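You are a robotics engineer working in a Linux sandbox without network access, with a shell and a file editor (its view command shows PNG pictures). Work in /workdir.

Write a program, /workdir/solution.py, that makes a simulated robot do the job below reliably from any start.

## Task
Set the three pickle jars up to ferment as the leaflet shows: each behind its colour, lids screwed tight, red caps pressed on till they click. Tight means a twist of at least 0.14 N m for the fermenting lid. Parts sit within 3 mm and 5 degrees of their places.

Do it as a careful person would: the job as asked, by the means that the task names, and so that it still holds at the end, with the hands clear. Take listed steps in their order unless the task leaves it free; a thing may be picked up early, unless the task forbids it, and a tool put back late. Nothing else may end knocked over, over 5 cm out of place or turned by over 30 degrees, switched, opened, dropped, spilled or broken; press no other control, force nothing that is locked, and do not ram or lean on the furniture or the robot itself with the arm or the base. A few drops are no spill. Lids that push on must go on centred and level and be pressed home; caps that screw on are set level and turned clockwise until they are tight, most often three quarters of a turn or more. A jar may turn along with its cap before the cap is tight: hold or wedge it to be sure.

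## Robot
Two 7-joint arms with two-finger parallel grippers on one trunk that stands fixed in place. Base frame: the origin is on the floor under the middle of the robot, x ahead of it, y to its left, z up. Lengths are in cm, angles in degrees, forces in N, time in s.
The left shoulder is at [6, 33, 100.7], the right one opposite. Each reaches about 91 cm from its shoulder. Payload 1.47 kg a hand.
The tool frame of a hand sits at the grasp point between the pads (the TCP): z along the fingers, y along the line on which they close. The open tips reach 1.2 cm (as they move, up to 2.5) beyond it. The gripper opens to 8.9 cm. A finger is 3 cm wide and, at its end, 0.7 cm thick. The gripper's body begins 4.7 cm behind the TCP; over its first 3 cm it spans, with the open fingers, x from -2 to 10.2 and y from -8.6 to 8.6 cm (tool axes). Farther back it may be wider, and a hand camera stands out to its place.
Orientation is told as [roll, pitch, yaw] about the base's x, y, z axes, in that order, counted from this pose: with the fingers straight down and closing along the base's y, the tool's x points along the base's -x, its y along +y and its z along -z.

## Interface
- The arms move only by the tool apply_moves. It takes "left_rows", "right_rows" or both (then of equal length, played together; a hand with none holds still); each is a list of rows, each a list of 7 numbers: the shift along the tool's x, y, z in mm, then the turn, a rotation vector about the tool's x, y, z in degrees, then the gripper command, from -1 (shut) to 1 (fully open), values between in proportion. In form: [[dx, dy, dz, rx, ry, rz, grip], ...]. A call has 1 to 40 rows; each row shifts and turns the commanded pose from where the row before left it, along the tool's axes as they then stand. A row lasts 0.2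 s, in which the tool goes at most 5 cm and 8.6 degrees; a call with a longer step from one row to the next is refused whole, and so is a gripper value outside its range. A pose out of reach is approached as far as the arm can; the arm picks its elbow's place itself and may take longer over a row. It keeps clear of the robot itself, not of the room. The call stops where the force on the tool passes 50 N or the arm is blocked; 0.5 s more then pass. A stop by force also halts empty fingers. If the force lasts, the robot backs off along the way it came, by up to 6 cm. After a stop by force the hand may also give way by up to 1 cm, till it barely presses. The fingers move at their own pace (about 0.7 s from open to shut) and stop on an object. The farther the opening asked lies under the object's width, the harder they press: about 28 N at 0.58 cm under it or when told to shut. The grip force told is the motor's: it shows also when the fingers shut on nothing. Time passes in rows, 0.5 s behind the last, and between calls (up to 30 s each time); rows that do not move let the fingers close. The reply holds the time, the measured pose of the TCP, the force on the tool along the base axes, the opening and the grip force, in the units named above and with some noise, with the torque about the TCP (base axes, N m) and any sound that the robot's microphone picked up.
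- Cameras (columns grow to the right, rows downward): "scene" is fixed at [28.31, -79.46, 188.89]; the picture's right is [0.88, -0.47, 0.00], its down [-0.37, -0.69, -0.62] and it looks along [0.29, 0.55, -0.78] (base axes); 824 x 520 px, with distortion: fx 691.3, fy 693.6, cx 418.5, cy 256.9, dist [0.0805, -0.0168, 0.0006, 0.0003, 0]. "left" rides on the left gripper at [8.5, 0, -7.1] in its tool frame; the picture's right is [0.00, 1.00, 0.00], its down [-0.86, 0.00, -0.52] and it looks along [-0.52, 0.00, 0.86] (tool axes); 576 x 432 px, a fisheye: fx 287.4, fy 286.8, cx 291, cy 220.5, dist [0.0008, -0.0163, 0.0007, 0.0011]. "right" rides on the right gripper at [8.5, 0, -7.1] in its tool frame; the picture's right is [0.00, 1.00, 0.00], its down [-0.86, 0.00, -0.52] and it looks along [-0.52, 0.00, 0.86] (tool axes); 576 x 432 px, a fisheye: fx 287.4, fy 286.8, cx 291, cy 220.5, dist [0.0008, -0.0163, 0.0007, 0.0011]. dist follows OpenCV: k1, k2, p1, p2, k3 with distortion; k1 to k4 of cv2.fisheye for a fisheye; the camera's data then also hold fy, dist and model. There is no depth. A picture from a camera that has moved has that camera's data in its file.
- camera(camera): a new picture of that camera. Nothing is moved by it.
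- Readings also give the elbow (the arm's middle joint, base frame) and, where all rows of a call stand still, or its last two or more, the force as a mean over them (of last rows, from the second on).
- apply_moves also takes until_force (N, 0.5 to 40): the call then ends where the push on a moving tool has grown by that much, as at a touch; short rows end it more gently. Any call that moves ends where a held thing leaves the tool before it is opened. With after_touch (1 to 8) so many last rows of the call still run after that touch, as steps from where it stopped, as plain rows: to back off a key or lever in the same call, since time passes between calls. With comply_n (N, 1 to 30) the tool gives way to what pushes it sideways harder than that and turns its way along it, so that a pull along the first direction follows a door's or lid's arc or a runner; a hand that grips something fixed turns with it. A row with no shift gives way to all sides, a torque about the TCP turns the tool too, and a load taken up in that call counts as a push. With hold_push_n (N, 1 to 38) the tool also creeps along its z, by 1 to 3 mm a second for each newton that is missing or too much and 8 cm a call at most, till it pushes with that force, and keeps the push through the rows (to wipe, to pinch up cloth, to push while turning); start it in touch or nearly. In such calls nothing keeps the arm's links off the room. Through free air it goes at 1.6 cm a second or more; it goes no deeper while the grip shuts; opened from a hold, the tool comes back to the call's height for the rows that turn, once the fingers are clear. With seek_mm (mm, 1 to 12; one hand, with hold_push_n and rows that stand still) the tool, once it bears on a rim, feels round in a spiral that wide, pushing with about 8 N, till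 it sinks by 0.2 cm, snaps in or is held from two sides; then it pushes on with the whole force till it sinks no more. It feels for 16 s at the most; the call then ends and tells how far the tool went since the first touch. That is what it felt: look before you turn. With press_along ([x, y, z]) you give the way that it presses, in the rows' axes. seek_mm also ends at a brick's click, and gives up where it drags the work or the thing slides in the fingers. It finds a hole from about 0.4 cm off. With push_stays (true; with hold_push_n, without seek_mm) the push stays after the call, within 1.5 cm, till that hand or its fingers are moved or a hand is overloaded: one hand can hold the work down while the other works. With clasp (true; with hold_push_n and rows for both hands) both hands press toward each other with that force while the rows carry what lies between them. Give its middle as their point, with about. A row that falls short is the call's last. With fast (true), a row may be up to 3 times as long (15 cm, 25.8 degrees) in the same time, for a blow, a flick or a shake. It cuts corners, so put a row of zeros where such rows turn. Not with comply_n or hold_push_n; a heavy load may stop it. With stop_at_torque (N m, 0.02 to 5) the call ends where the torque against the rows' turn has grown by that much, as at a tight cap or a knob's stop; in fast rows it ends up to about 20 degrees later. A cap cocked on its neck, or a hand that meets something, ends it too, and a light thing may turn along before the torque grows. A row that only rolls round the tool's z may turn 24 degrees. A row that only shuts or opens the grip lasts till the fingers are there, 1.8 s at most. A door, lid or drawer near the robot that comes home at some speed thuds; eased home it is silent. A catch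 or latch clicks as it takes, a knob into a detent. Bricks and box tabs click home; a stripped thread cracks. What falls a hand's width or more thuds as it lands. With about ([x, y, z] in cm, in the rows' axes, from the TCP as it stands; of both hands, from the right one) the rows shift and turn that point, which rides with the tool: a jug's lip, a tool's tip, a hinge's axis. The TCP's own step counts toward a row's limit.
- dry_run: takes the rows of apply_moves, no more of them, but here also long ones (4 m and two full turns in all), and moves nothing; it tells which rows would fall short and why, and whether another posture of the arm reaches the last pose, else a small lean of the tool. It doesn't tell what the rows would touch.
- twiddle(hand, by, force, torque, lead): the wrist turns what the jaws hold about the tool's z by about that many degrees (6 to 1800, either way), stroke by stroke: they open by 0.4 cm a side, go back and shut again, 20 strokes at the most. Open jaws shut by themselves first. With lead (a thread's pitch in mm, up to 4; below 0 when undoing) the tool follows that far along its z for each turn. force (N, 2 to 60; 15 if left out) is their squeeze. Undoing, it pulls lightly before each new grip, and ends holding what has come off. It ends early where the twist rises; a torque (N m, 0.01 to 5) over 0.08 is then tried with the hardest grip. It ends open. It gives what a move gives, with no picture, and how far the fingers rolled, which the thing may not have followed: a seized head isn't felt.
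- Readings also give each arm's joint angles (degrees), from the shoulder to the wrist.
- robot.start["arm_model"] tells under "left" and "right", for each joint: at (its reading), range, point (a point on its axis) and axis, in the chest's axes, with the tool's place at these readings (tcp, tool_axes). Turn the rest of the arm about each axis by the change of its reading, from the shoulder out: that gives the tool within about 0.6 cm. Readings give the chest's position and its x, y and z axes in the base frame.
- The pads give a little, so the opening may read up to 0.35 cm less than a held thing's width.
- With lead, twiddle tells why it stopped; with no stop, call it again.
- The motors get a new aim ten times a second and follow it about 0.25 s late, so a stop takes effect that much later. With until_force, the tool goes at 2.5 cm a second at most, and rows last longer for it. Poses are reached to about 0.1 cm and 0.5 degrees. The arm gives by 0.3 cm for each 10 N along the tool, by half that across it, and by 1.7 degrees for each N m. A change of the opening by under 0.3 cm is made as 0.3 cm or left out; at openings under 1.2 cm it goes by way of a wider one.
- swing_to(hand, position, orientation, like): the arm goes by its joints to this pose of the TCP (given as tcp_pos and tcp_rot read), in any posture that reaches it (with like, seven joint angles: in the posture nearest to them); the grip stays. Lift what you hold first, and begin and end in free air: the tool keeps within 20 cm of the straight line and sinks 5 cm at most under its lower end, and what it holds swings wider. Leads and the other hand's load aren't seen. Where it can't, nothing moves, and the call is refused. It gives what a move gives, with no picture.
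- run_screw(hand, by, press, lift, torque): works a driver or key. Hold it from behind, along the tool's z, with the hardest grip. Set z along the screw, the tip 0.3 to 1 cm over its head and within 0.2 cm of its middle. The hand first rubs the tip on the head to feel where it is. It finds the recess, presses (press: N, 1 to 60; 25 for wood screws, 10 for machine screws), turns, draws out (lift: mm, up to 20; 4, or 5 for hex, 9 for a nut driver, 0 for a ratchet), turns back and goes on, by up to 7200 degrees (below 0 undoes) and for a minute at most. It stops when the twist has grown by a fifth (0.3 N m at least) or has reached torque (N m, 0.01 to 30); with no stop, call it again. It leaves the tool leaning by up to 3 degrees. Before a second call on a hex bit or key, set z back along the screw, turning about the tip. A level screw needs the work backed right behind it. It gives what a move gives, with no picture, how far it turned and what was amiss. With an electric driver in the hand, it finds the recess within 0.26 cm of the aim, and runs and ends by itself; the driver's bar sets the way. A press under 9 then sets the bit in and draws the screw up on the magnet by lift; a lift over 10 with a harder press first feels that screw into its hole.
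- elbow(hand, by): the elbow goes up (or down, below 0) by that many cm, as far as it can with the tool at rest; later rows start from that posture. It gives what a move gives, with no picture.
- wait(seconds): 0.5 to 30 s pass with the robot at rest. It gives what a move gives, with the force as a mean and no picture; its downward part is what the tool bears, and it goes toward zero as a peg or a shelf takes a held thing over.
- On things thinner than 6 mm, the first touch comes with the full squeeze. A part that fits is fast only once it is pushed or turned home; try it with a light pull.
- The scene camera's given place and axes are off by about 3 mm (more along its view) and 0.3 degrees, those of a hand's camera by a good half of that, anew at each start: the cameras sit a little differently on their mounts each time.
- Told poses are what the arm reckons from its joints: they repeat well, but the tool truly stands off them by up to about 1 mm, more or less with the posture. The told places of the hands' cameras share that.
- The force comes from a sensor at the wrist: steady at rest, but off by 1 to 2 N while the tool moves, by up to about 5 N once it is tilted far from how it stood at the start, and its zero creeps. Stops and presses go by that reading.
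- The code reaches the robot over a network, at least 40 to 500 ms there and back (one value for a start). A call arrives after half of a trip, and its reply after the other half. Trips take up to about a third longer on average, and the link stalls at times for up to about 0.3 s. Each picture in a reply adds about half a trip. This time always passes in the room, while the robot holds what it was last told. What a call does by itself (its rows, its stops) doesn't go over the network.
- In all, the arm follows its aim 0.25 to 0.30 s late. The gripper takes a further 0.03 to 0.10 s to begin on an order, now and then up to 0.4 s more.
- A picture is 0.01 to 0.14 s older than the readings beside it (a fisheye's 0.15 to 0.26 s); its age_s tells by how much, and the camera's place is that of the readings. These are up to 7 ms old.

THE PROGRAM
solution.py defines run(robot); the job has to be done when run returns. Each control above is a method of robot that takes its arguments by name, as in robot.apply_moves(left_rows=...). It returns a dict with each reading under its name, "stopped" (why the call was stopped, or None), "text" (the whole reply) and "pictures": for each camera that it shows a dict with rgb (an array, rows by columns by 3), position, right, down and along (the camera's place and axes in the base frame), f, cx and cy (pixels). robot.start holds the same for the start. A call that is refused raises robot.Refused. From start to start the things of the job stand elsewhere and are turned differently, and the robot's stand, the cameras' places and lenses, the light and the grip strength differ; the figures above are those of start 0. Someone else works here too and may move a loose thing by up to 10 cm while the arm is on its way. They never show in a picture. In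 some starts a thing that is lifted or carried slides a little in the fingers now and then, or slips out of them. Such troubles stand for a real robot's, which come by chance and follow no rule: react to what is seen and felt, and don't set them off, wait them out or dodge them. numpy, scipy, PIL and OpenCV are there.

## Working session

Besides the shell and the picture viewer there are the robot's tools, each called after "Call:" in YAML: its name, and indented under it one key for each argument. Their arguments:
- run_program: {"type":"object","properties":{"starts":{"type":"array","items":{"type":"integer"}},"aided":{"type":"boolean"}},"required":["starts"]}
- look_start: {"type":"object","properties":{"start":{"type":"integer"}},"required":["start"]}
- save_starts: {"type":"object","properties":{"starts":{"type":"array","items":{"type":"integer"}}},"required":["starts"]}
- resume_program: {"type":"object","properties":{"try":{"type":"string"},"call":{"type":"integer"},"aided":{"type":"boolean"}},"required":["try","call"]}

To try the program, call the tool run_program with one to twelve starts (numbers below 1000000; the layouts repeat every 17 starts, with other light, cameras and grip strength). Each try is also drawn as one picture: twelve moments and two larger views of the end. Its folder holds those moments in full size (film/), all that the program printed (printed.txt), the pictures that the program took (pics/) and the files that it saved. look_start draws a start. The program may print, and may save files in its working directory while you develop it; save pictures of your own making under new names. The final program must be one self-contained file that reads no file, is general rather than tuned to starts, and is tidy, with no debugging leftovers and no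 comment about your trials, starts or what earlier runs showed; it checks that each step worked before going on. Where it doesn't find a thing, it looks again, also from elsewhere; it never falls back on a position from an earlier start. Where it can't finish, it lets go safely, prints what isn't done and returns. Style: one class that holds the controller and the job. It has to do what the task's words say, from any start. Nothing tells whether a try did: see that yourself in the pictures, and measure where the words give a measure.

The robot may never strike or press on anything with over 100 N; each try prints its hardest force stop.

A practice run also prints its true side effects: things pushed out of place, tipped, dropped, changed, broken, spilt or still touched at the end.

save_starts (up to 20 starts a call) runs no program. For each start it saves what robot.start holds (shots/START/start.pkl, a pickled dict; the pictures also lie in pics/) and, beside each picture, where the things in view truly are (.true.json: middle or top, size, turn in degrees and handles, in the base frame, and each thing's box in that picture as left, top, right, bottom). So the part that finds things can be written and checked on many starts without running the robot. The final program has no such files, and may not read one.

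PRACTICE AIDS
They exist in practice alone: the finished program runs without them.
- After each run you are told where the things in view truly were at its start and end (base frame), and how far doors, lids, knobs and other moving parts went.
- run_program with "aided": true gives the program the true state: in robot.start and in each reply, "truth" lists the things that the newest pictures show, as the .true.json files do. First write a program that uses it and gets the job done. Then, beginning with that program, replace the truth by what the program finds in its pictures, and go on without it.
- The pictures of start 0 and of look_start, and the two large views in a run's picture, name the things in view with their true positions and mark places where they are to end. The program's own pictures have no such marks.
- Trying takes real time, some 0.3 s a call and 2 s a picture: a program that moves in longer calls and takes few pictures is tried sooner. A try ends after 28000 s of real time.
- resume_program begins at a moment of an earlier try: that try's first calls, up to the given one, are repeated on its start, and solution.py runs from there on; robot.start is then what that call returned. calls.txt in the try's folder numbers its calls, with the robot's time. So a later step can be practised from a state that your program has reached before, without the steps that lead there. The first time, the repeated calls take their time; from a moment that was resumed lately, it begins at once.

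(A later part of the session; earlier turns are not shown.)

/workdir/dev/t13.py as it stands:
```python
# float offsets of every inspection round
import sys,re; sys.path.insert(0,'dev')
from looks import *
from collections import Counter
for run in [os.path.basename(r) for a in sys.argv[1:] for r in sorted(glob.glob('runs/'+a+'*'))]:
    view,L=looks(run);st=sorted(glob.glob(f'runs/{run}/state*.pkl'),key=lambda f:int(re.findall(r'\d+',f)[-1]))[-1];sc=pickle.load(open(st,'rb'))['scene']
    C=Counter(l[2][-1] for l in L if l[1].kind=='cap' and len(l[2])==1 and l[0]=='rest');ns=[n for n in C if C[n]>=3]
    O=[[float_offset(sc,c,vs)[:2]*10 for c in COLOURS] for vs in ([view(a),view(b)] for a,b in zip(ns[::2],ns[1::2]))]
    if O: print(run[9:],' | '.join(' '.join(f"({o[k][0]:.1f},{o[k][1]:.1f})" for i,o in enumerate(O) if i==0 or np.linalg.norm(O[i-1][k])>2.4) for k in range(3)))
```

Call:
run_program:
  starts: [248,249,250,251,252,254,257,258,259,260,261,262]

```text
start 248: the program ran to its end; ended at 1548 s after 627 calls; force stops 0; side effects: none; picture: runs/032_start248/film.png
truly, at the start (base frame, cm): jar stand middle [68.5, 2.0, 75.7], turned -90.0 degrees; red cabbage jar middle [75.0, 22.0, 80.0], turned 130.0 degrees; airlock middle [82.5, -2.6, 78.7], turned 92.0 degrees; airlock float middle [51.1, 4.7, 75.8], turned 39.0 degrees; carrot jar middle [75.2, 40.5, 80.0], turned -87.0 degrees; airlock middle [80.4, -8.7, 78.7], turned 54.0 degrees; airlock float middle [67.1, -26.5, 76.8], turned -93.0 degrees; gherkin jar middle [75.7, 31.3, 80.0], turned -87.0 degrees; airlock middle [81.3, -25.8, 78.7], turned 75.0 degrees; airlock float middle [59.0, -13.3, 76.8], turned 20.0 degrees; fermenting lid middle [61.1, 41.0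, 76.3], turned 34.0 degrees; dust cap middle [59.9, -18.6, 75.7], turned -93.0 degrees; fermenting lid middle [63.7, 30.7, 76.3], turned -87.0 degrees; dust cap middle [59.6, -26.1, 75.7], turned -93.0 degrees; fermenting lid middle [62.4, 21.2, 76.3], turned 46.0 degrees; dust cap middle [60.4, -44.0, 74.7], turned 33.0 degrees
truly, at the end (base frame, cm): jar stand middle [68.5, 1.9, 75.7], turned -90.0 degrees; red cabbage jar middle [69.8, 10.1, 80.0], turned -91.0 degrees; airlock middle [69.7, -6.2, 89.2], turned 62.0 degrees; airlock float middle [69.9, 9.9, 90.8], turned 62.0 degrees; carrot jar middle [69.7, 1.9, 80.0], turned -93.0 degrees; airlock middle [69.6, 1.9, 89.2], turned 10.0 degrees; airlock float middle [69.8, -6.4, 90.8], turned -63.0 degrees; gherkin jar middle [69.7, -6.2, 80.0], turned -90.0 degrees; airlock middle [69.8, 10.0, 89.2], turned 108.0 degrees; airlock float middle [69.6, 1.9, 90.8], turned 39.0 degrees; fermenting lid middle [69.8, 10.0, 85.0], turned -41.0 degrees; dust cap middle [69.8, 10.0, 93.5], turned -44.0 degrees; fermenting lid middle [69.7, 1.9, 85.0], turned -132.0 degrees; dust cap middle [69.7, -6.2, 93.5], turned -63.0 degrees; fermenting lid middle [69.7, -6.2, 85.0], turned 16.0 degrees; dust cap middle [69.6, 1.9, 93.5], turned 123.0 degrees
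All three jars are set up.

start 249: the program ran to its end; ended at 1318 s after 588 calls; force stops 0; side effects: none; picture: runs/032_start249/film.png
truly, at the start (base frame, cm): jar stand middle [66.7, 6.1, 75.7], turned -96.0 degrees; red cabbage jar middle [72.7, 27.4, 80.0], turned -176.0 degrees; airlock middle [79.8, -0.3, 78.7], turned -63.0 degrees; airlock float middle [52.1, 12.8, 75.8], turned 168.0 degrees; carrot jar middle [72.9, 46.3, 80.0], turned -85.0 degrees; airlock middle [82.2, -8.3, 78.7], turned -87.0 degrees; airlock float middle [70.7, -22.2, 76.8], turned -89.0 degrees; gherkin jar middle [73.7, 37.1, 80.0], turned -85.0 degrees; airlock middle [84.6, -22.5, 75.7], turned -47.0 degrees; airlock float middle [53.2, -17.1, 75.8], turned 123.0 degrees; fermenting lid middle [58.3, 46.5, 76.3], turned 65.0 degrees; dust cap middle [65.0, -11.6, 75.7], turned -155.0 degrees; fermenting lid middle [61.8, 36.0, 76.3], turned -85.0 degrees; dust cap middle [63.2, -22.3, 75.7], turned -89.0 degrees; fermenting lid middle [62.6, 26.9, 76.3], turned -85.0 degrees; dust cap middle [63.5, -36.8, 75.3], turned -176.0 degrees
truly, at the end (base frame, cm): jar stand middle [66.7, 6.1, 75.7], turned -96.0 degrees; red cabbage jar middle [68.8, 14.1, 80.0], turned -99.0 degrees; airlock middle [67.0, -2.1, 89.2], turned -92.0 degrees; airlock float middle [68.8, 14.1, 90.8], turned -178.0 degrees; carrot jar middle [67.9, 6.0, 80.0], turned -99.0 degrees; airlock middle [67.9, 6.0, 89.2], turned -80.0 degrees; airlock float middle [66.9, -2.2, 90.8], turned -81.0 degrees; gherkin jar middle [67.0, -2.2, 80.0], turned -99.0 degrees; airlock middle [68.8, 14.1, 89.2], turned -25.0 degrees; airlock float middle [67.9, 6.0, 90.8],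 turned 131.0 degrees; fermenting lid middle [67.0, -2.2, 85.0], turned -13.0 degrees; dust cap middle [67.9, 6.0, 93.5], turned -155.0 degrees; fermenting lid middle [68.8, 14.1, 85.0], turned -117.0 degrees; dust cap middle [68.8, 14.1, 93.5], turned -51.0 degrees; fermenting lid middle [67.9, 6.0, 85.0], turned -147.0 degrees; dust cap middle [67.0, -2.1, 93.5], turned 130.0 degrees
s way: stopped in row 6 (right hand): the held thing left the tool; the commanded pose is now the measured one
All three jars are set up.

start 250: the program ran to its end; ended at 1750 s after 816 calls; force stops 0; side effects: none; picture: runs/032_start250/film.png
truly, at the start (base frame, cm): jar stand middle [68.7, 6.0, 75.7], turned -93.0 degrees; red cabbage jar middle [75.0, 29.3, 80.0], turned -78.0 degrees; airlock middle [54.3, -22.8, 78.7], turned 81.0 degrees; airlock float middle [73.3, -33.4, 76.8], turned 57.0 degrees; carrot jar middle [71.1, 47.2, 80.0], turned -78.0 degrees; airlock middle [79.1, 0.0, 78.7], turned 170.0 degrees; airlock float middle [68.5, -22.0, 76.8], turned -90.0 degrees; gherkin jar middle [73.0, 38.3, 80.0], turned -78.0 degrees; airlock middle [58.0, -38.1, 78.7], turned -30.0 degrees; airlock float middle [52.4, -2.2, 75.8], turned 148.0 degrees; fermenting lid middle [59.4, 44.7, 76.3], turned -78.0 degrees; dust cap middle [61.0, -14.5, 75.7], turned -90.0 degrees; fermenting lid middle [62.3, 36.5, 76.3], turned 66.0 degrees; dust cap middle [61.0, -22.0, 75.7], turned -90.0 degrees; fermenting lid middle [63.2, 26.7, 76.3], turned -78.0 degrees; dust cap middle [61.0, -29.5, 75.7], turned -90.0 degrees
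truly, at the end (base frame, cm): jar stand middle [68.7, 6.0, 75.7], turned -94.0 degrees; red cabbage jar middle [70.4, 14.1, 80.0], turned -96.0 degrees; airlock middle [69.9, 5.9, 89.2], turned 90.0 degrees; airlock float middle [69.3, -2.2, 90.8], turned 90.0 degrees; carrot jar middle [69.9, 5.9, 80.0], turned -96.0 degrees; airlock middle [70.4, 14.1, 89.2], turned -174.0 degrees; airlock float middle [69.9, 5.9, 90.8], turned -81.0 degrees; gherkin jar middle [69.4, -2.3, 80.0], turned -96.0 degrees; airlock middle [69.3, -2.3, 89.2], turned 1.0 degrees; airlock float middle [70.3, 14.2, 90.8], turned 175.0 degrees; fermenting lid middle [69.9, 5.9, 85.0], turned -110.0 degrees; dust cap middle [69.9, 5.9, 93.5], turned -62.0 degrees; fermenting lid middle [69.4, -2.3, 85.0], turned 3.0 degrees; dust cap middle [70.4, 14.1, 93.5], turned -53.0 degrees; fermenting lid middle [70.4, 14.1, 85.0], turned -140.0 degrees; dust cap middle [69.3, -2.3, 93.5], turned -12.0 degrees
Trouble: the airlock does not go into its seat
Trouble: the airlock is not where it was
All three jars are set up.

start 251: the program ran to its end; ended at 1327 s after 557 calls; force stops 0; side effects: none; picture: runs/032_start251/film.png
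truly, at the start (base frame, cm): jar stand middle [71.9, 7.7, 75.7], turned -103.0 degrees; red cabbage jar middle [74.8, 27.0, 80.0], turned -90.0 degrees; airlock middle [54.5, -5.3, 78.7], turned 11.0 degrees; airlock float middle [66.1, -11.5, 76.8], turned 86.0 degrees; carrot jar middle [74.8, 45.4, 80.0], turned -90.0 degrees; airlock middle [55.4, -28.3, 78.7], turned 4.0 degrees; airlock float middle [69.3, -24.5, 76.8], turned -93.0 degrees; gherkin jar middle [74.8, 36.2, 80.0], turned -90.0 degrees; airlock middle [51.6, -18.5, 78.7], turned 15.0 degrees; airlock float middle [73.8, -14.1, 76.8], turned -174.0 degrees; fermenting lid middle [62.8, 45.4, 76.3], turned -90.0 degrees; dust cap middle [62.1, -16.7, 75.7], turned -93.0 degrees; fermenting lid middle [62.8, 36.2, 76.3], turned -90.0 degrees; dust cap middle [61.8, -24.2, 75.7], turned -93.0 degrees; fermenting lid middle [62.8, 27.0, 76.3], turned -90.0 degrees; dust cap middle [60.0, -36.2, 75.7], turned 73.0 degrees
truly, at the end (base frame, cm): jar stand middle [71.9, 7.7, 75.7], turned -103.0 degrees; red cabbage jar middle [75.0, 15.4, 80.0], turned -105.0 degrees; airlock middle [71.2, -0.6, 89.2], turned 27.0 degrees; airlock float middle [74.9, 15.4, 90.8], turned 98.0 degrees; carrot jar middle [73.1, 7.4, 80.0], turned -106.0 degrees; airlock middle [74.9, 15.4, 89.2], turned 33.0 degrees; airlock float middle [71.3, -0.7, 90.8], turned -76.0 degrees; gherkin jar middle [71.2, -0.6, 80.0], turned -105.0 degrees; airlock middle [73.1, 7.4, 89.2], turned 45.0 degrees; airlock float middle [73.1, 7.3, 90.8], turned -164.0 degrees; fermenting lid middle [71.2, -0.6, 85.0], turned -162.0 degrees; dust cap middle [74.9, 15.4, 93.5], turned -49.0 degrees; fermenting lid middle [75.0,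 15.4, 85.0], turned -152.0 degrees; dust cap middle [73.1, 7.4, 93.5], turned -63.0 degrees; fermenting lid middle [73.1, 7.4, 85.0], turned -150.0 degrees; dust cap middle [71.2, -0.6, 93.5], turned 104.0 degrees
Trouble: the lid is not where it was
All three jars are set up.

start 252: the program ran to its end; ended at 1821 s after 722 calls; force stops 0; side effects: none; picture: runs/032_start252/film.png
truly, at the start (base frame, cm): jar stand middle [69.0, 1.2, 75.7], turned -99.0 degrees; red cabbage jar middle [71.6, 22.2, 80.0], turned 103.0 degrees; airlock middle [64.5, -18.3, 76.7], turned -2.0 degrees; airlock float middle [52.5, -7.1, 75.8], turned 70.0 degrees; carrot jar middle [74.7, 39.1, 80.0], turned -95.0 degrees; airlock middle [84.2, -35.5, 78.7], turned -61.0 degrees; airlock float middle [68.5, -27.0, 76.8], turned -90.0 degrees; gherkin jar middle [73.9, 29.9, 80.0], turned -95.0 degrees; airlock middle [82.9, -19.0, 78.7], turned 71.0 degrees; airlock float middle [70.1, -44.1, 75.8], turned 11.0 degrees; fermenting lid middle [62.7, 40.1, 76.3], turned -95.0 degrees; dust cap middle [61.6, -20.6, 75.7], turned 29.0 degrees; fermenting lid middle [63.1, 30.9, 76.3], turned -168.0 degrees; dust cap middle [61.0, -27.0, 75.7], turned -90.0 degrees; fermenting lid middle [60.0, 20.8, 76.3], turned 103.0 degrees; dust cap middle [61.6, -33.4, 75.7], turned -142.0 degrees
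truly, at the end (base frame, cm): jar stand middle [69.1, 1.3, 75.7], turned -99.0 degrees; red cabbage jar middle [71.6, 9.2, 80.0], turned -102.0 degrees; airlock middle [68.9, -7.0, 89.2], turned -2.0 degrees; airlock float middle [71.5, 9.3, 90.8], turned 96.0 degrees; carrot jar middle [70.3, 1.1, 80.0], turned -99.0 degrees; airlock middle [71.6, 9.2, 89.2], turned -31.0 degrees; airlock float middle [68.9, -7.0, 90.8], turned -75.0 degrees; gherkin jar middle [68.9, -7.0, 80.0], turned -102.0 degrees; airlock middle [70.3, 1.1, 89.2], turned 69.0 degrees; airlock float middle [70.3, 1.4, 90.8], turned 57.0 degrees; fermenting lid middle [70.3, 1.1, 85.0], turned -155.0 degrees; dust cap middle [71.6, 9.2, 93.5], turned 59.0 degrees; fermenting lid middle [71.6, 9.2, 85.0], turned -155.0 degrees; dust cap middle [70.3, 1.1, 93.5], turned -1.0 degrees; fermenting lid middle [68.9, -7.0, 85.0], turned 58.0 degrees; dust cap middle [68.9, -7.0, 93.5], turned -66.0 degrees
All three jars are set up.

start 254: the program ran to its end; ended at 1074 s after 514 calls; force stops 0; side effects: none; picture: runs/032_start254/film.png
truly, at the start (base frame, cm): jar stand middle [67.7, 2.9, 75.7], turned -86.0 degrees; red cabbage jar middle [76.3, 23.0, 80.0], turned -86.0 degrees; airlock middle [75.6, -43.1, 75.6], turned -102.0 degrees; airlock float middle [83.3, -33.0, 75.8], turned -23.0 degrees; carrot jar middle [74.8, 41.3, 80.0], turned -86.0 degrees; airlock middle [68.8, -14.8, 76.7], turned -44.0 degrees; airlock float middle [68.5, -27.0, 76.8], turned -90.0 degrees; gherkin jar middle [75.2, 33.1, 80.0], turned -80.0 degrees; airlock middle [51.8, -13.3, 78.7], turned -95.0 degrees; airlock float middle [78.1, -10.0, 75.8], turned 153.0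 degrees; fermenting lid middle [62.9, 40.4, 76.3], turned -86.0 degrees; dust cap middle [61.7, -16.9, 75.7], turned 103.0 degrees; fermenting lid middle [64.4, 30.7, 76.3], turned -37.0 degrees; dust cap middle [62.9, -23.3, 75.7], turned -114.0 degrees; fermenting lid middle [64.3, 22.1, 76.3], turned -86.0 degrees; dust cap middle [61.5, -39.0, 75.7], turned 36.0 degrees
truly, at the end (base frame, cm): jar stand middle [67.7, 2.9, 75.7], turned -86.0 degrees; red cabbage jar middle [68.4, 11.2, 80.0], turned -89.0 degrees; airlock middle [68.9, 3.0, 89.2], turned -164.0 degrees; airlock float middle [68.9, 3.1, 90.8], turned 11.0 degrees; carrot jar middle [69.0, 3.0, 80.0], turned -89.0 degrees; airlock middle [68.4, 11.2, 89.2], turned 121.0 degrees; airlock float middle [69.5, -5.1, 90.8], turned -60.0 degrees; gherkin jar middle [69.4, -5.2, 80.0], turned -89.0 degrees; airlock middle [69.4, -5.2, 89.2], turned -80.0 degrees; airlock float middle [68.4, 11.2, 90.8], turned 103.0 degrees; fermenting lid middle [68.4, 11.2, 85.0], turned -133.0 degrees; dust cap middle [68.4, 11.2, 93.5], turned 149.0 degrees; fermenting lid middle [69.0, 3.0, 85.0], turned -144.0 degrees; dust cap middle [68.9, 3.0, 93.5], turned -99.0 degrees; fermenting lid middle [69.4, -5.2, 85.0], turned -118.0 degrees; dust cap middle [69.4, -5.2, 93.5], turned 66.0 degrees
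All three jars are set up.

start 257: the program ran to its end; ended at 1526 s after 699 calls; force stops 0; side effects: none; picture: runs/032_start257/film.png
truly, at the start (base frame, cm): jar stand middle [69.9, 16.2, 75.7], turned -72.0 degrees; red cabbage jar middle [76.4, 36.5, 80.0], turned -87.0 degrees; airlock middle [85.8, 4.5, 78.7], turned 34.0 degrees; airlock float middle [62.7, -27.2, 76.8], turned -167.0 degrees; carrot jar middle [75.5, 54.8, 80.0], turned -87.0 degrees; airlock middle [54.4, -27.4, 78.7], turned -132.0 degrees; airlock float middle [66.6, -15.5, 76.8], turned -84.0 degrees; gherkin jar middle [77.1, 46.4, 80.0], turned -20.0 degrees; airlock middle [71.8, -26.7, 76.7], turned 63.0 degrees; airlock float middle [55.6, 7.4, 75.8], turned -15.0 degrees; fermenting lid middle [63.5, 54.3, 76.3], turned -87.0 degrees; dust cap middle [58.2, -5.3, 75.7], turned 13.0 degrees; fermenting lid middle [64.0, 45.1, 76.3], turned -87.0 degrees; dust cap middle [58.7, -11.9, 75.7], turned -71.0 degrees; fermenting lid middle [64.4, 35.9, 76.3], turned -87.0 degrees; dust cap middle [60.1, -19.2, 75.7], turned 112.0 degrees
truly, at the end (base frame, cm): jar stand middle [69.9, 16.2, 75.7], turned -73.0 degrees; red cabbage jar middle [68.6, 24.3, 80.0], turned -75.0 degrees; airlock middle [68.6, 24.4, 89.2], turned 34.0 degrees; airlock float middle [71.1, 16.6, 90.8], turned -131.0 degrees; carrot jar middle [71.1, 16.6, 80.0], turned -73.0 degrees; airlock middle [73.6, 8.7, 89.2], turned -105.0 degrees; airlock float middle [73.6, 8.8, 90.8], turned -57.0 degrees; gherkin jar middle [73.6, 8.7, 80.0], turned -74.0 degrees; airlock middle [71.1, 16.6, 89.2], turned 122.0 degrees; airlock float middle [68.6, 24.4, 90.8], turned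 7.0 degrees; fermenting lid middle [71.1, 16.6, 85.0], turned -178.0 degrees; dust cap middle [68.6, 24.4, 93.5], turned 21.0 degrees; fermenting lid middle [73.6, 8.7, 85.0], turned -134.0 degrees; dust cap middle [71.1, 16.6, 93.5], turned -24.0 degrees; fermenting lid middle [68.6, 24.3, 85.0], turned -180.0 degrees; dust cap middle [73.6, 8.7, 93.5], turned 139.0 degrees
Trouble: the float is not where it was
All three jars are set up.

start 258: the program ran to its end; ended at 1623 s after 714 calls; force stops 0; side effects: none; picture: runs/032_start258/film.png
truly, at the start (base frame, cm): jar stand middle [68.3, 5.8, 75.7], turned -93.0 degrees; red cabbage jar middle [75.1, 26.1, 80.0], turned 164.0 degrees; airlock middle [58.0, -5.9, 78.7], turned -123.0 degrees; airlock float middle [51.1, -2.2, 75.8], turned 172.0 degrees; carrot jar middle [72.0, 45.1, 80.0], turned -84.0 degrees; airlock middle [69.1, -27.5, 76.7], turned 73.0 degrees; airlock float middle [68.5, -22.0, 76.8], turned -90.0 degrees; gherkin jar middle [73.0, 36.0, 80.0], turned -84.0 degrees; airlock middle [81.7, -5.0, 78.7], turned 117.0 degrees; airlock float middle [76.0, -34.5, 76.8], turned 81.0 degrees; fermenting lid middle [60.1, 43.9, 76.3], turned -84.0 degrees; dust cap middle [61.0, -14.5, 75.7], turned -90.0 degrees; fermenting lid middle [61.0, 34.8, 76.3], turned -84.0 degrees; dust cap middle [61.3, -23.3, 75.7], turned -104.0 degrees; fermenting lid middle [62.0, 25.6, 76.3], turned -84.0 degrees; dust cap middle [62.3, -38.7, 74.7], turned -29.0 degrees
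truly, at the end (base frame, cm): jar stand middle [68.3, 5.8, 75.7], turned -93.0 degrees; red cabbage jar middle [70.0, 13.9, 80.0], turned -95.0 degrees; airlock middle [70.0, 13.9, 89.2], turned -107.0 degrees; airlock float middle [69.9, 13.9, 90.8], turned -161.0 degrees; carrot jar middle [69.5, 5.7, 80.0], turned -93.0 degrees; airlock middle [69.5, 5.7, 89.2], turned 79.0 degrees; airlock float middle [69.4, 6.0, 90.8], turned -99.0 degrees; gherkin jar middle [69.1, -2.4, 80.0], turned -95.0 degrees; airlock middle [69.1, -2.4, 89.2], turned 87.0 degrees; airlock float middle [69.1, -2.4, 90.8], turned 47.0 degrees; fermenting lid middle [69.5, 5.7, 85.0], turned 170.0 degrees; dust cap middle [70.0, 13.9, 93.5], turned -58.0 degrees; fermenting lid middle [70.0, 13.9, 85.0], turned -117.0 degrees; dust cap middle [69.1, -2.4, 93.5], turned -89.0 degrees; fermenting lid middle [69.1, -2.4, 85.0], turned -120.0 degrees; dust cap middle [69.5, 5.7, 93.5], turned 64.0 degrees
All three jars are set up.

start 259: the program ran to its end; ended at 1317 s after 585 calls; force stops 0; side effects: none; picture: runs/032_start259/film.png
truly, at the start (base frame, cm): jar stand middle [68.5, -3.0, 75.7], turned -90.0 degrees; red cabbage jar middle [76.9, 18.2, 80.0], turned -81.0 degrees; airlock middle [79.5, -1.5, 78.7], turned 12.0 degrees; airlock float middle [62.4, -36.8, 76.8], turned -95.0 degrees; carrot jar middle [73.4, 34.6, 80.0], turned 99.0 degrees; airlock middle [55.1, -33.1, 78.7], turned 60.0 degrees; airlock float middle [68.7, -30.8, 76.8], turned -88.0 degrees; gherkin jar middle [75.4, 27.3, 80.0], turned -81.0 degrees; airlock middle [85.9, -29.6, 78.7], turned -164.0 degrees; airlock float middle [52.8, -39.6, 75.8], turned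 137.0 degrees; fermenting lid middle [62.1, 34.5, 76.3], turned -81.0 degrees; dust cap middle [60.9, -23.6, 75.7], turned -88.0 degrees; fermenting lid middle [61.6, 27.1, 76.3], turned 101.0 degrees; dust cap middle [62.3, -30.8, 75.7], turned -13.0 degrees; fermenting lid middle [65.0, 16.3, 76.3], turned -81.0 degrees; dust cap middle [60.3, -42.5, 75.7], turned -118.0 degrees
truly, at the end (base frame, cm): jar stand middle [68.5, -3.0, 75.7], turned -90.0 degrees; red cabbage jar middle [69.8, 5.2, 80.0], turned -93.0 degrees; airlock middle [69.7, -11.3, 89.2], turned -6.0 degrees; airlock float middle [69.8, 5.2, 90.8], turned -67.0 degrees; carrot jar middle [69.7, -3.0, 80.0], turned -93.0 degrees; airlock middle [69.7, -3.0, 89.2], turned 90.0 degrees; airlock float middle [69.8, -3.1, 90.8], turned -57.0 degrees; gherkin jar middle [69.7, -11.3, 80.0], turned -90.0 degrees; airlock middle [69.8, 5.2, 89.2], turned 166.0 degrees; airlock float middle [69.7, -11.4, 90.8], turned 173.0 degrees; fermenting lid middle [69.8, 5.2, 85.0], turned 156.0 degrees; dust cap middle [69.7, -3.0, 93.5], turned -103.0 degrees; fermenting lid middle [69.7, -3.0, 85.0], turned 72.0 degrees; dust cap middle [69.8, 5.2, 93.5], turned 19.0 degrees; fermenting lid middle [69.7, -11.3, 85.0], turned -95.0 degrees; dust cap middle [69.7, -11.3, 93.5], turned -89.0 degrees
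All three jars are set up.

start 260: the program ran to its end; ended at 1563 s after 683 calls; force stops 0; side effects: none; picture: runs/032_start260/film.png
truly, at the start (base frame, cm): jar stand middle [71.9, 6.7, 75.7], turned -88.0 degrees; red cabbage jar middle [72.8, 26.8, 80.0], turned -92.0 degrees; airlock middle [55.3, 2.7, 78.7], turned -76.0 degrees; airlock float middle [53.3, -12.9, 75.8], turned -96.0 degrees; carrot jar middle [71.6, 47.0, 80.0], turned 136.0 degrees; airlock middle [61.9, -40.7, 78.7], turned 56.0 degrees; airlock float middle [70.6, -25.1, 76.8], turned -87.0 degrees; gherkin jar middle [73.4, 35.0, 80.0], turned 105.0 degrees; airlock middle [79.3, -39.7, 78.7], turned -1.0 degrees; airlock float middle [55.3, -3.3, 75.8], turned -90.0 degrees; fermenting lid middle [61.4, 45.7, 76.3], turned -92.0 degrees; dust cap middle [62.7, -18.0, 75.7], turned -87.0 degrees; fermenting lid middle [61.1, 36.5, 76.3], turned -92.0 degrees; dust cap middle [63.1, -25.5, 75.7], turned -87.0 degrees; fermenting lid middle [61.9, 25.7, 76.3], turned 167.0 degrees; dust cap middle [63.5, -33.0, 75.7], turned -87.0 degrees
truly, at the end (base frame, cm): jar stand middle [72.0, 6.7, 75.7], turned -88.0 degrees; red cabbage jar middle [72.9, 15.0, 80.0], turned -90.0 degrees; airlock middle [73.2, 6.8, 89.2], turned -78.0 degrees; airlock float middle [73.0, 6.6, 90.8], turned -73.0 degrees; carrot jar middle [73.2, 6.8, 80.0], turned -89.0 degrees; airlock middle [73.5, -1.4, 89.2], turned 102.0 degrees; airlock float middle [73.5, -1.4, 90.8], turned -55.0 degrees; gherkin jar middle [73.5, -1.4, 80.0], turned -90.0 degrees; airlock middle [72.9, 15.0, 89.2], turned 30.0 degrees; airlock float middle [72.8, 15.0, 90.8], turned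 -75.0 degrees; fermenting lid middle [73.5, -1.4, 85.0], turned -153.0 degrees; dust cap middle [73.2, 6.8, 93.5], turned -44.0 degrees; fermenting lid middle [72.9, 15.0, 85.0], turned -109.0 degrees; dust cap middle [72.9, 15.0, 93.5], turned -56.0 degrees; fermenting lid middle [73.2, 6.8, 85.0], turned 121.0 degrees; dust cap middle [73.5, -1.4, 93.5], turned -29.0 degrees
All three jars are set up.

start 261: the program ran to its end; ended at 1121 s after 515 calls; force stops 0; side effects: none; picture: runs/032_start261/film.png
truly, at the start (base frame, cm): jar stand middle [68.0, 16.2, 75.7], turned -92.0 degrees; red cabbage jar middle [75.2, 35.9, 80.0], turned -88.0 degrees; airlock middle [85.9, -7.8, 75.7], turned -62.0 degrees; airlock float middle [60.6, -29.4, 75.8], turned 75.0 degrees; carrot jar middle [74.7, 54.2, 80.0], turned -88.0 degrees; airlock middle [51.9, -9.3, 78.7], turned 76.0 degrees; airlock float middle [68.5, -12.0, 76.8], turned -90.0 degrees; gherkin jar middle [74.9, 45.1, 80.0], turned -88.0 degrees; airlock middle [55.2, 2.1, 78.7], turned -67.0 degrees; airlock float middle [84.0, -25.2, 75.8], turned -157.0 degrees; fermenting lid middle [62.7, 53.9, 76.3], turned -88.0 degrees; dust cap middle [61.0, -4.5, 75.7], turned -90.0 degrees; fermenting lid middle [62.9, 44.7, 76.3], turned -88.0 degrees; dust cap middle [61.0, -12.0, 75.7], turned -90.0 degrees; fermenting lid middle [63.2, 35.5, 76.3], turned -88.0 degrees; dust cap middle [62.1, -18.2, 75.7], turned -36.0 degrees
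truly, at the end (base frame, cm): jar stand middle [68.0, 16.2, 75.7], turned -93.0 degrees; red cabbage jar middle [69.5, 24.4, 80.0], turned -95.0 degrees; airlock middle [68.8, 8.0, 89.2], turned -141.0 degrees; airlock float middle [68.8, 7.8, 90.8], turned 103.0 degrees; carrot jar middle [69.2, 16.2, 80.0], turned -95.0 degrees; airlock middle [69.5, 24.4, 89.2], turned 106.0 degrees; airlock float middle [69.5, 24.4, 90.8], turned -74.0 degrees; gherkin jar middle [68.8, 8.0, 80.0], turned -95.0 degrees; airlock middle [69.1, 16.2, 89.2], turned -52.0 degrees; airlock float middle [69.1, 16.2, 90.8], turned -116.0 degrees; fermenting lid middle [69.2, 16.2, 85.0], turned 164.0 degrees; dust cap middle [69.5, 24.4, 93.5], turned -53.0 degrees; fermenting lid middle [69.5, 24.4, 85.0], turned 164.0 degrees; dust cap middle [69.1, 16.2, 93.5], turned -46.0 degrees; fermenting lid middle [68.8, 8.0, 85.0], turned 149.0 degrees; dust cap middle [68.8, 8.0, 93.5], turned -7.0 degrees
All three jars are set up.

start 262: the program ran to its end; ended at 1346 s after 623 calls; force stops 0; side effects: none; picture: runs/032_start262/film.png
truly, at the start (base frame, cm): jar stand middle [66.9, 12.7, 75.7], turned -92.0 degrees; red cabbage jar middle [71.9, 33.8, 80.0], turned 176.0 degrees; airlock middle [55.1, 6.9, 78.7], turned -65.0 degrees; airlock float middle [67.6, -32.2, 75.8], turned 83.0 degrees; carrot jar middle [73.8, 50.8, 80.0], turned -90.0 degrees; airlock middle [69.6, -4.8, 76.7], turned 79.0 degrees; airlock float middle [68.5, -17.0, 76.8], turned -90.0 degrees; gherkin jar middle [73.8, 41.6, 80.0], turned -90.0 degrees; airlock middle [71.3, -11.4, 76.7], turned -39.0 degrees; airlock float middle [54.6, -21.7, 75.8], turned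 -79.0 degrees; fermenting lid middle [60.8, 52.6, 76.3], turned -65.0 degrees; dust cap middle [61.0, -9.5, 75.7], turned -90.0 degrees; fermenting lid middle [63.7, 43.3, 76.3], turned -116.0 degrees; dust cap middle [61.0, -17.0, 75.7], turned -90.0 degrees; fermenting lid middle [61.7, 32.4, 76.3], turned -90.0 degrees; dust cap middle [62.7, -23.9, 75.7], turned -90.0 degrees
truly, at the end (base frame, cm): jar stand middle [66.9, 12.7, 75.7], turned -92.0 degrees; red cabbage jar middle [68.4, 20.9, 80.0], turned -94.0 degrees; airlock middle [68.4, 20.9, 89.2], turned -50.0 degrees; airlock float middle [67.7, 4.6, 90.8], turned 109.0 degrees; carrot jar middle [68.1, 12.7, 80.0], turned -93.0 degrees; airlock middle [68.1, 12.7, 89.2], turned 120.0 degrees; airlock float middle [67.9, 12.8, 90.8], turned -61.0 degrees; gherkin jar middle [67.9, 4.5, 80.0], turned -94.0 degrees; airlock middle [67.9, 4.5, 89.2], turned 120.0 degrees; airlock float middle [68.3, 20.8, 90.8], turned -47.0 degrees; fermenting lid middle [68.1, 12.7, 85.0], turned -136.0 degrees; dust cap middle [68.4, 20.9, 93.5], turned -46.0 degrees; fermenting lid middle [68.4, 20.9, 85.0], turned -178.0 degrees; dust cap middle [68.1, 12.7, 93.5], turned -60.0 degrees; fermenting lid middle [67.9, 4.5, 85.0], turned -152.0 degrees; dust cap middle [67.9, 4.5, 93.5], turned -75.0 degrees
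Trouble: the float is not where it was
All three jars are set up.
```

```bash
cd /workdir && ls runs | tail -15 && wc -l dev/src/*.py && export OMP_NUM_THREADS=1 OPENBLAS_NUM_THREADS=1 && python3 dev/t13.py 032 | tail -60
```

```text
030_start256
030_start273
031_start241
032_start248
032_start249
032_start250
032_start251
032_start252
032_start254
032_start257
032_start258
032_start259
032_start260
032_start261
032_start262
  102 dev/src/a_geo.py
  145 dev/src/b_vis.py
  395 dev/src/c_fit.py
  260 dev/src/d_plan.py
  270 dev/src/e_next.py
  629 dev/src/f_job.py
  107 dev/src/z_debug.py
 1908 total
248 (2.6,-1.3) (2.5,-1.2) (2.6,-1.1) (1.3,-1.0) | (-0.5,0.2) | (-1.5,2.3) (-1.2,2.4) (-1.3,2.5) (-1.3,2.3) (-1.9,2.1) (2.0,-2.0) (1.2,-1.6)
249 (-0.8,-0.5) | (-0.3,0.1) | (-0.6,-0.2)
250 (-0.8,0.6) | (-0.2,-0.0) | (0.1,0.7)
251 (-0.3,0.6) | (0.3,-1.2) | (2.5,-1.5) (1.0,-1.0)
252 (-0.9,0.5) | (0.2,3.0) (0.4,3.0) (0.2,2.9) (0.4,2.7) (0.5,2.9) (0.3,3.0) (0.2,3.0) (0.1,3.1) (-0.0,3.0) (-0.1,3.1) (-0.1,3.0) (0.1,2.8) | (-0.3,0.3)
254 (-0.7,-0.0) | (-0.6,0.4) | (-0.2,1.4)
257 (-1.0,0.6) | (-1.9,-1.2) (-2.3,-0.7) (-0.0,0.4) | (-0.8,2.3) (-0.6,2.7) (-0.0,1.6)
258 (-0.6,-1.1) | (0.1,-2.2) (0.2,-3.3) (0.4,-3.2) (0.4,2.6) (0.6,-2.8) (0.3,-2.8) (0.4,-2.9) (0.2,-2.9) (-0.8,2.8) (-0.5,2.8) (-0.6,2.8) | (0.1,0.2)
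259 (-0.2,-0.2) | (0.7,-0.4) | (2.1,0.8) (2.5,0.4) (-0.1,-0.7)
260 (-1.6,0.6) | (2.2,2.4) (2.3,2.5) (2.1,1.5) (2.3,1.7) (-2.2,-1.3) (-1.7,-0.9) | (-0.1,0.0)
261 (0.3,0.2) | (0.2,0.2) | (0.0,-1.8)
262 (-1.6,-0.4) | (-3.4,2.3) (-3.3,2.0) (-3.2,1.6) (-1.2,0.6) | (-3.0,1.3) (-1.5,0.7)
```

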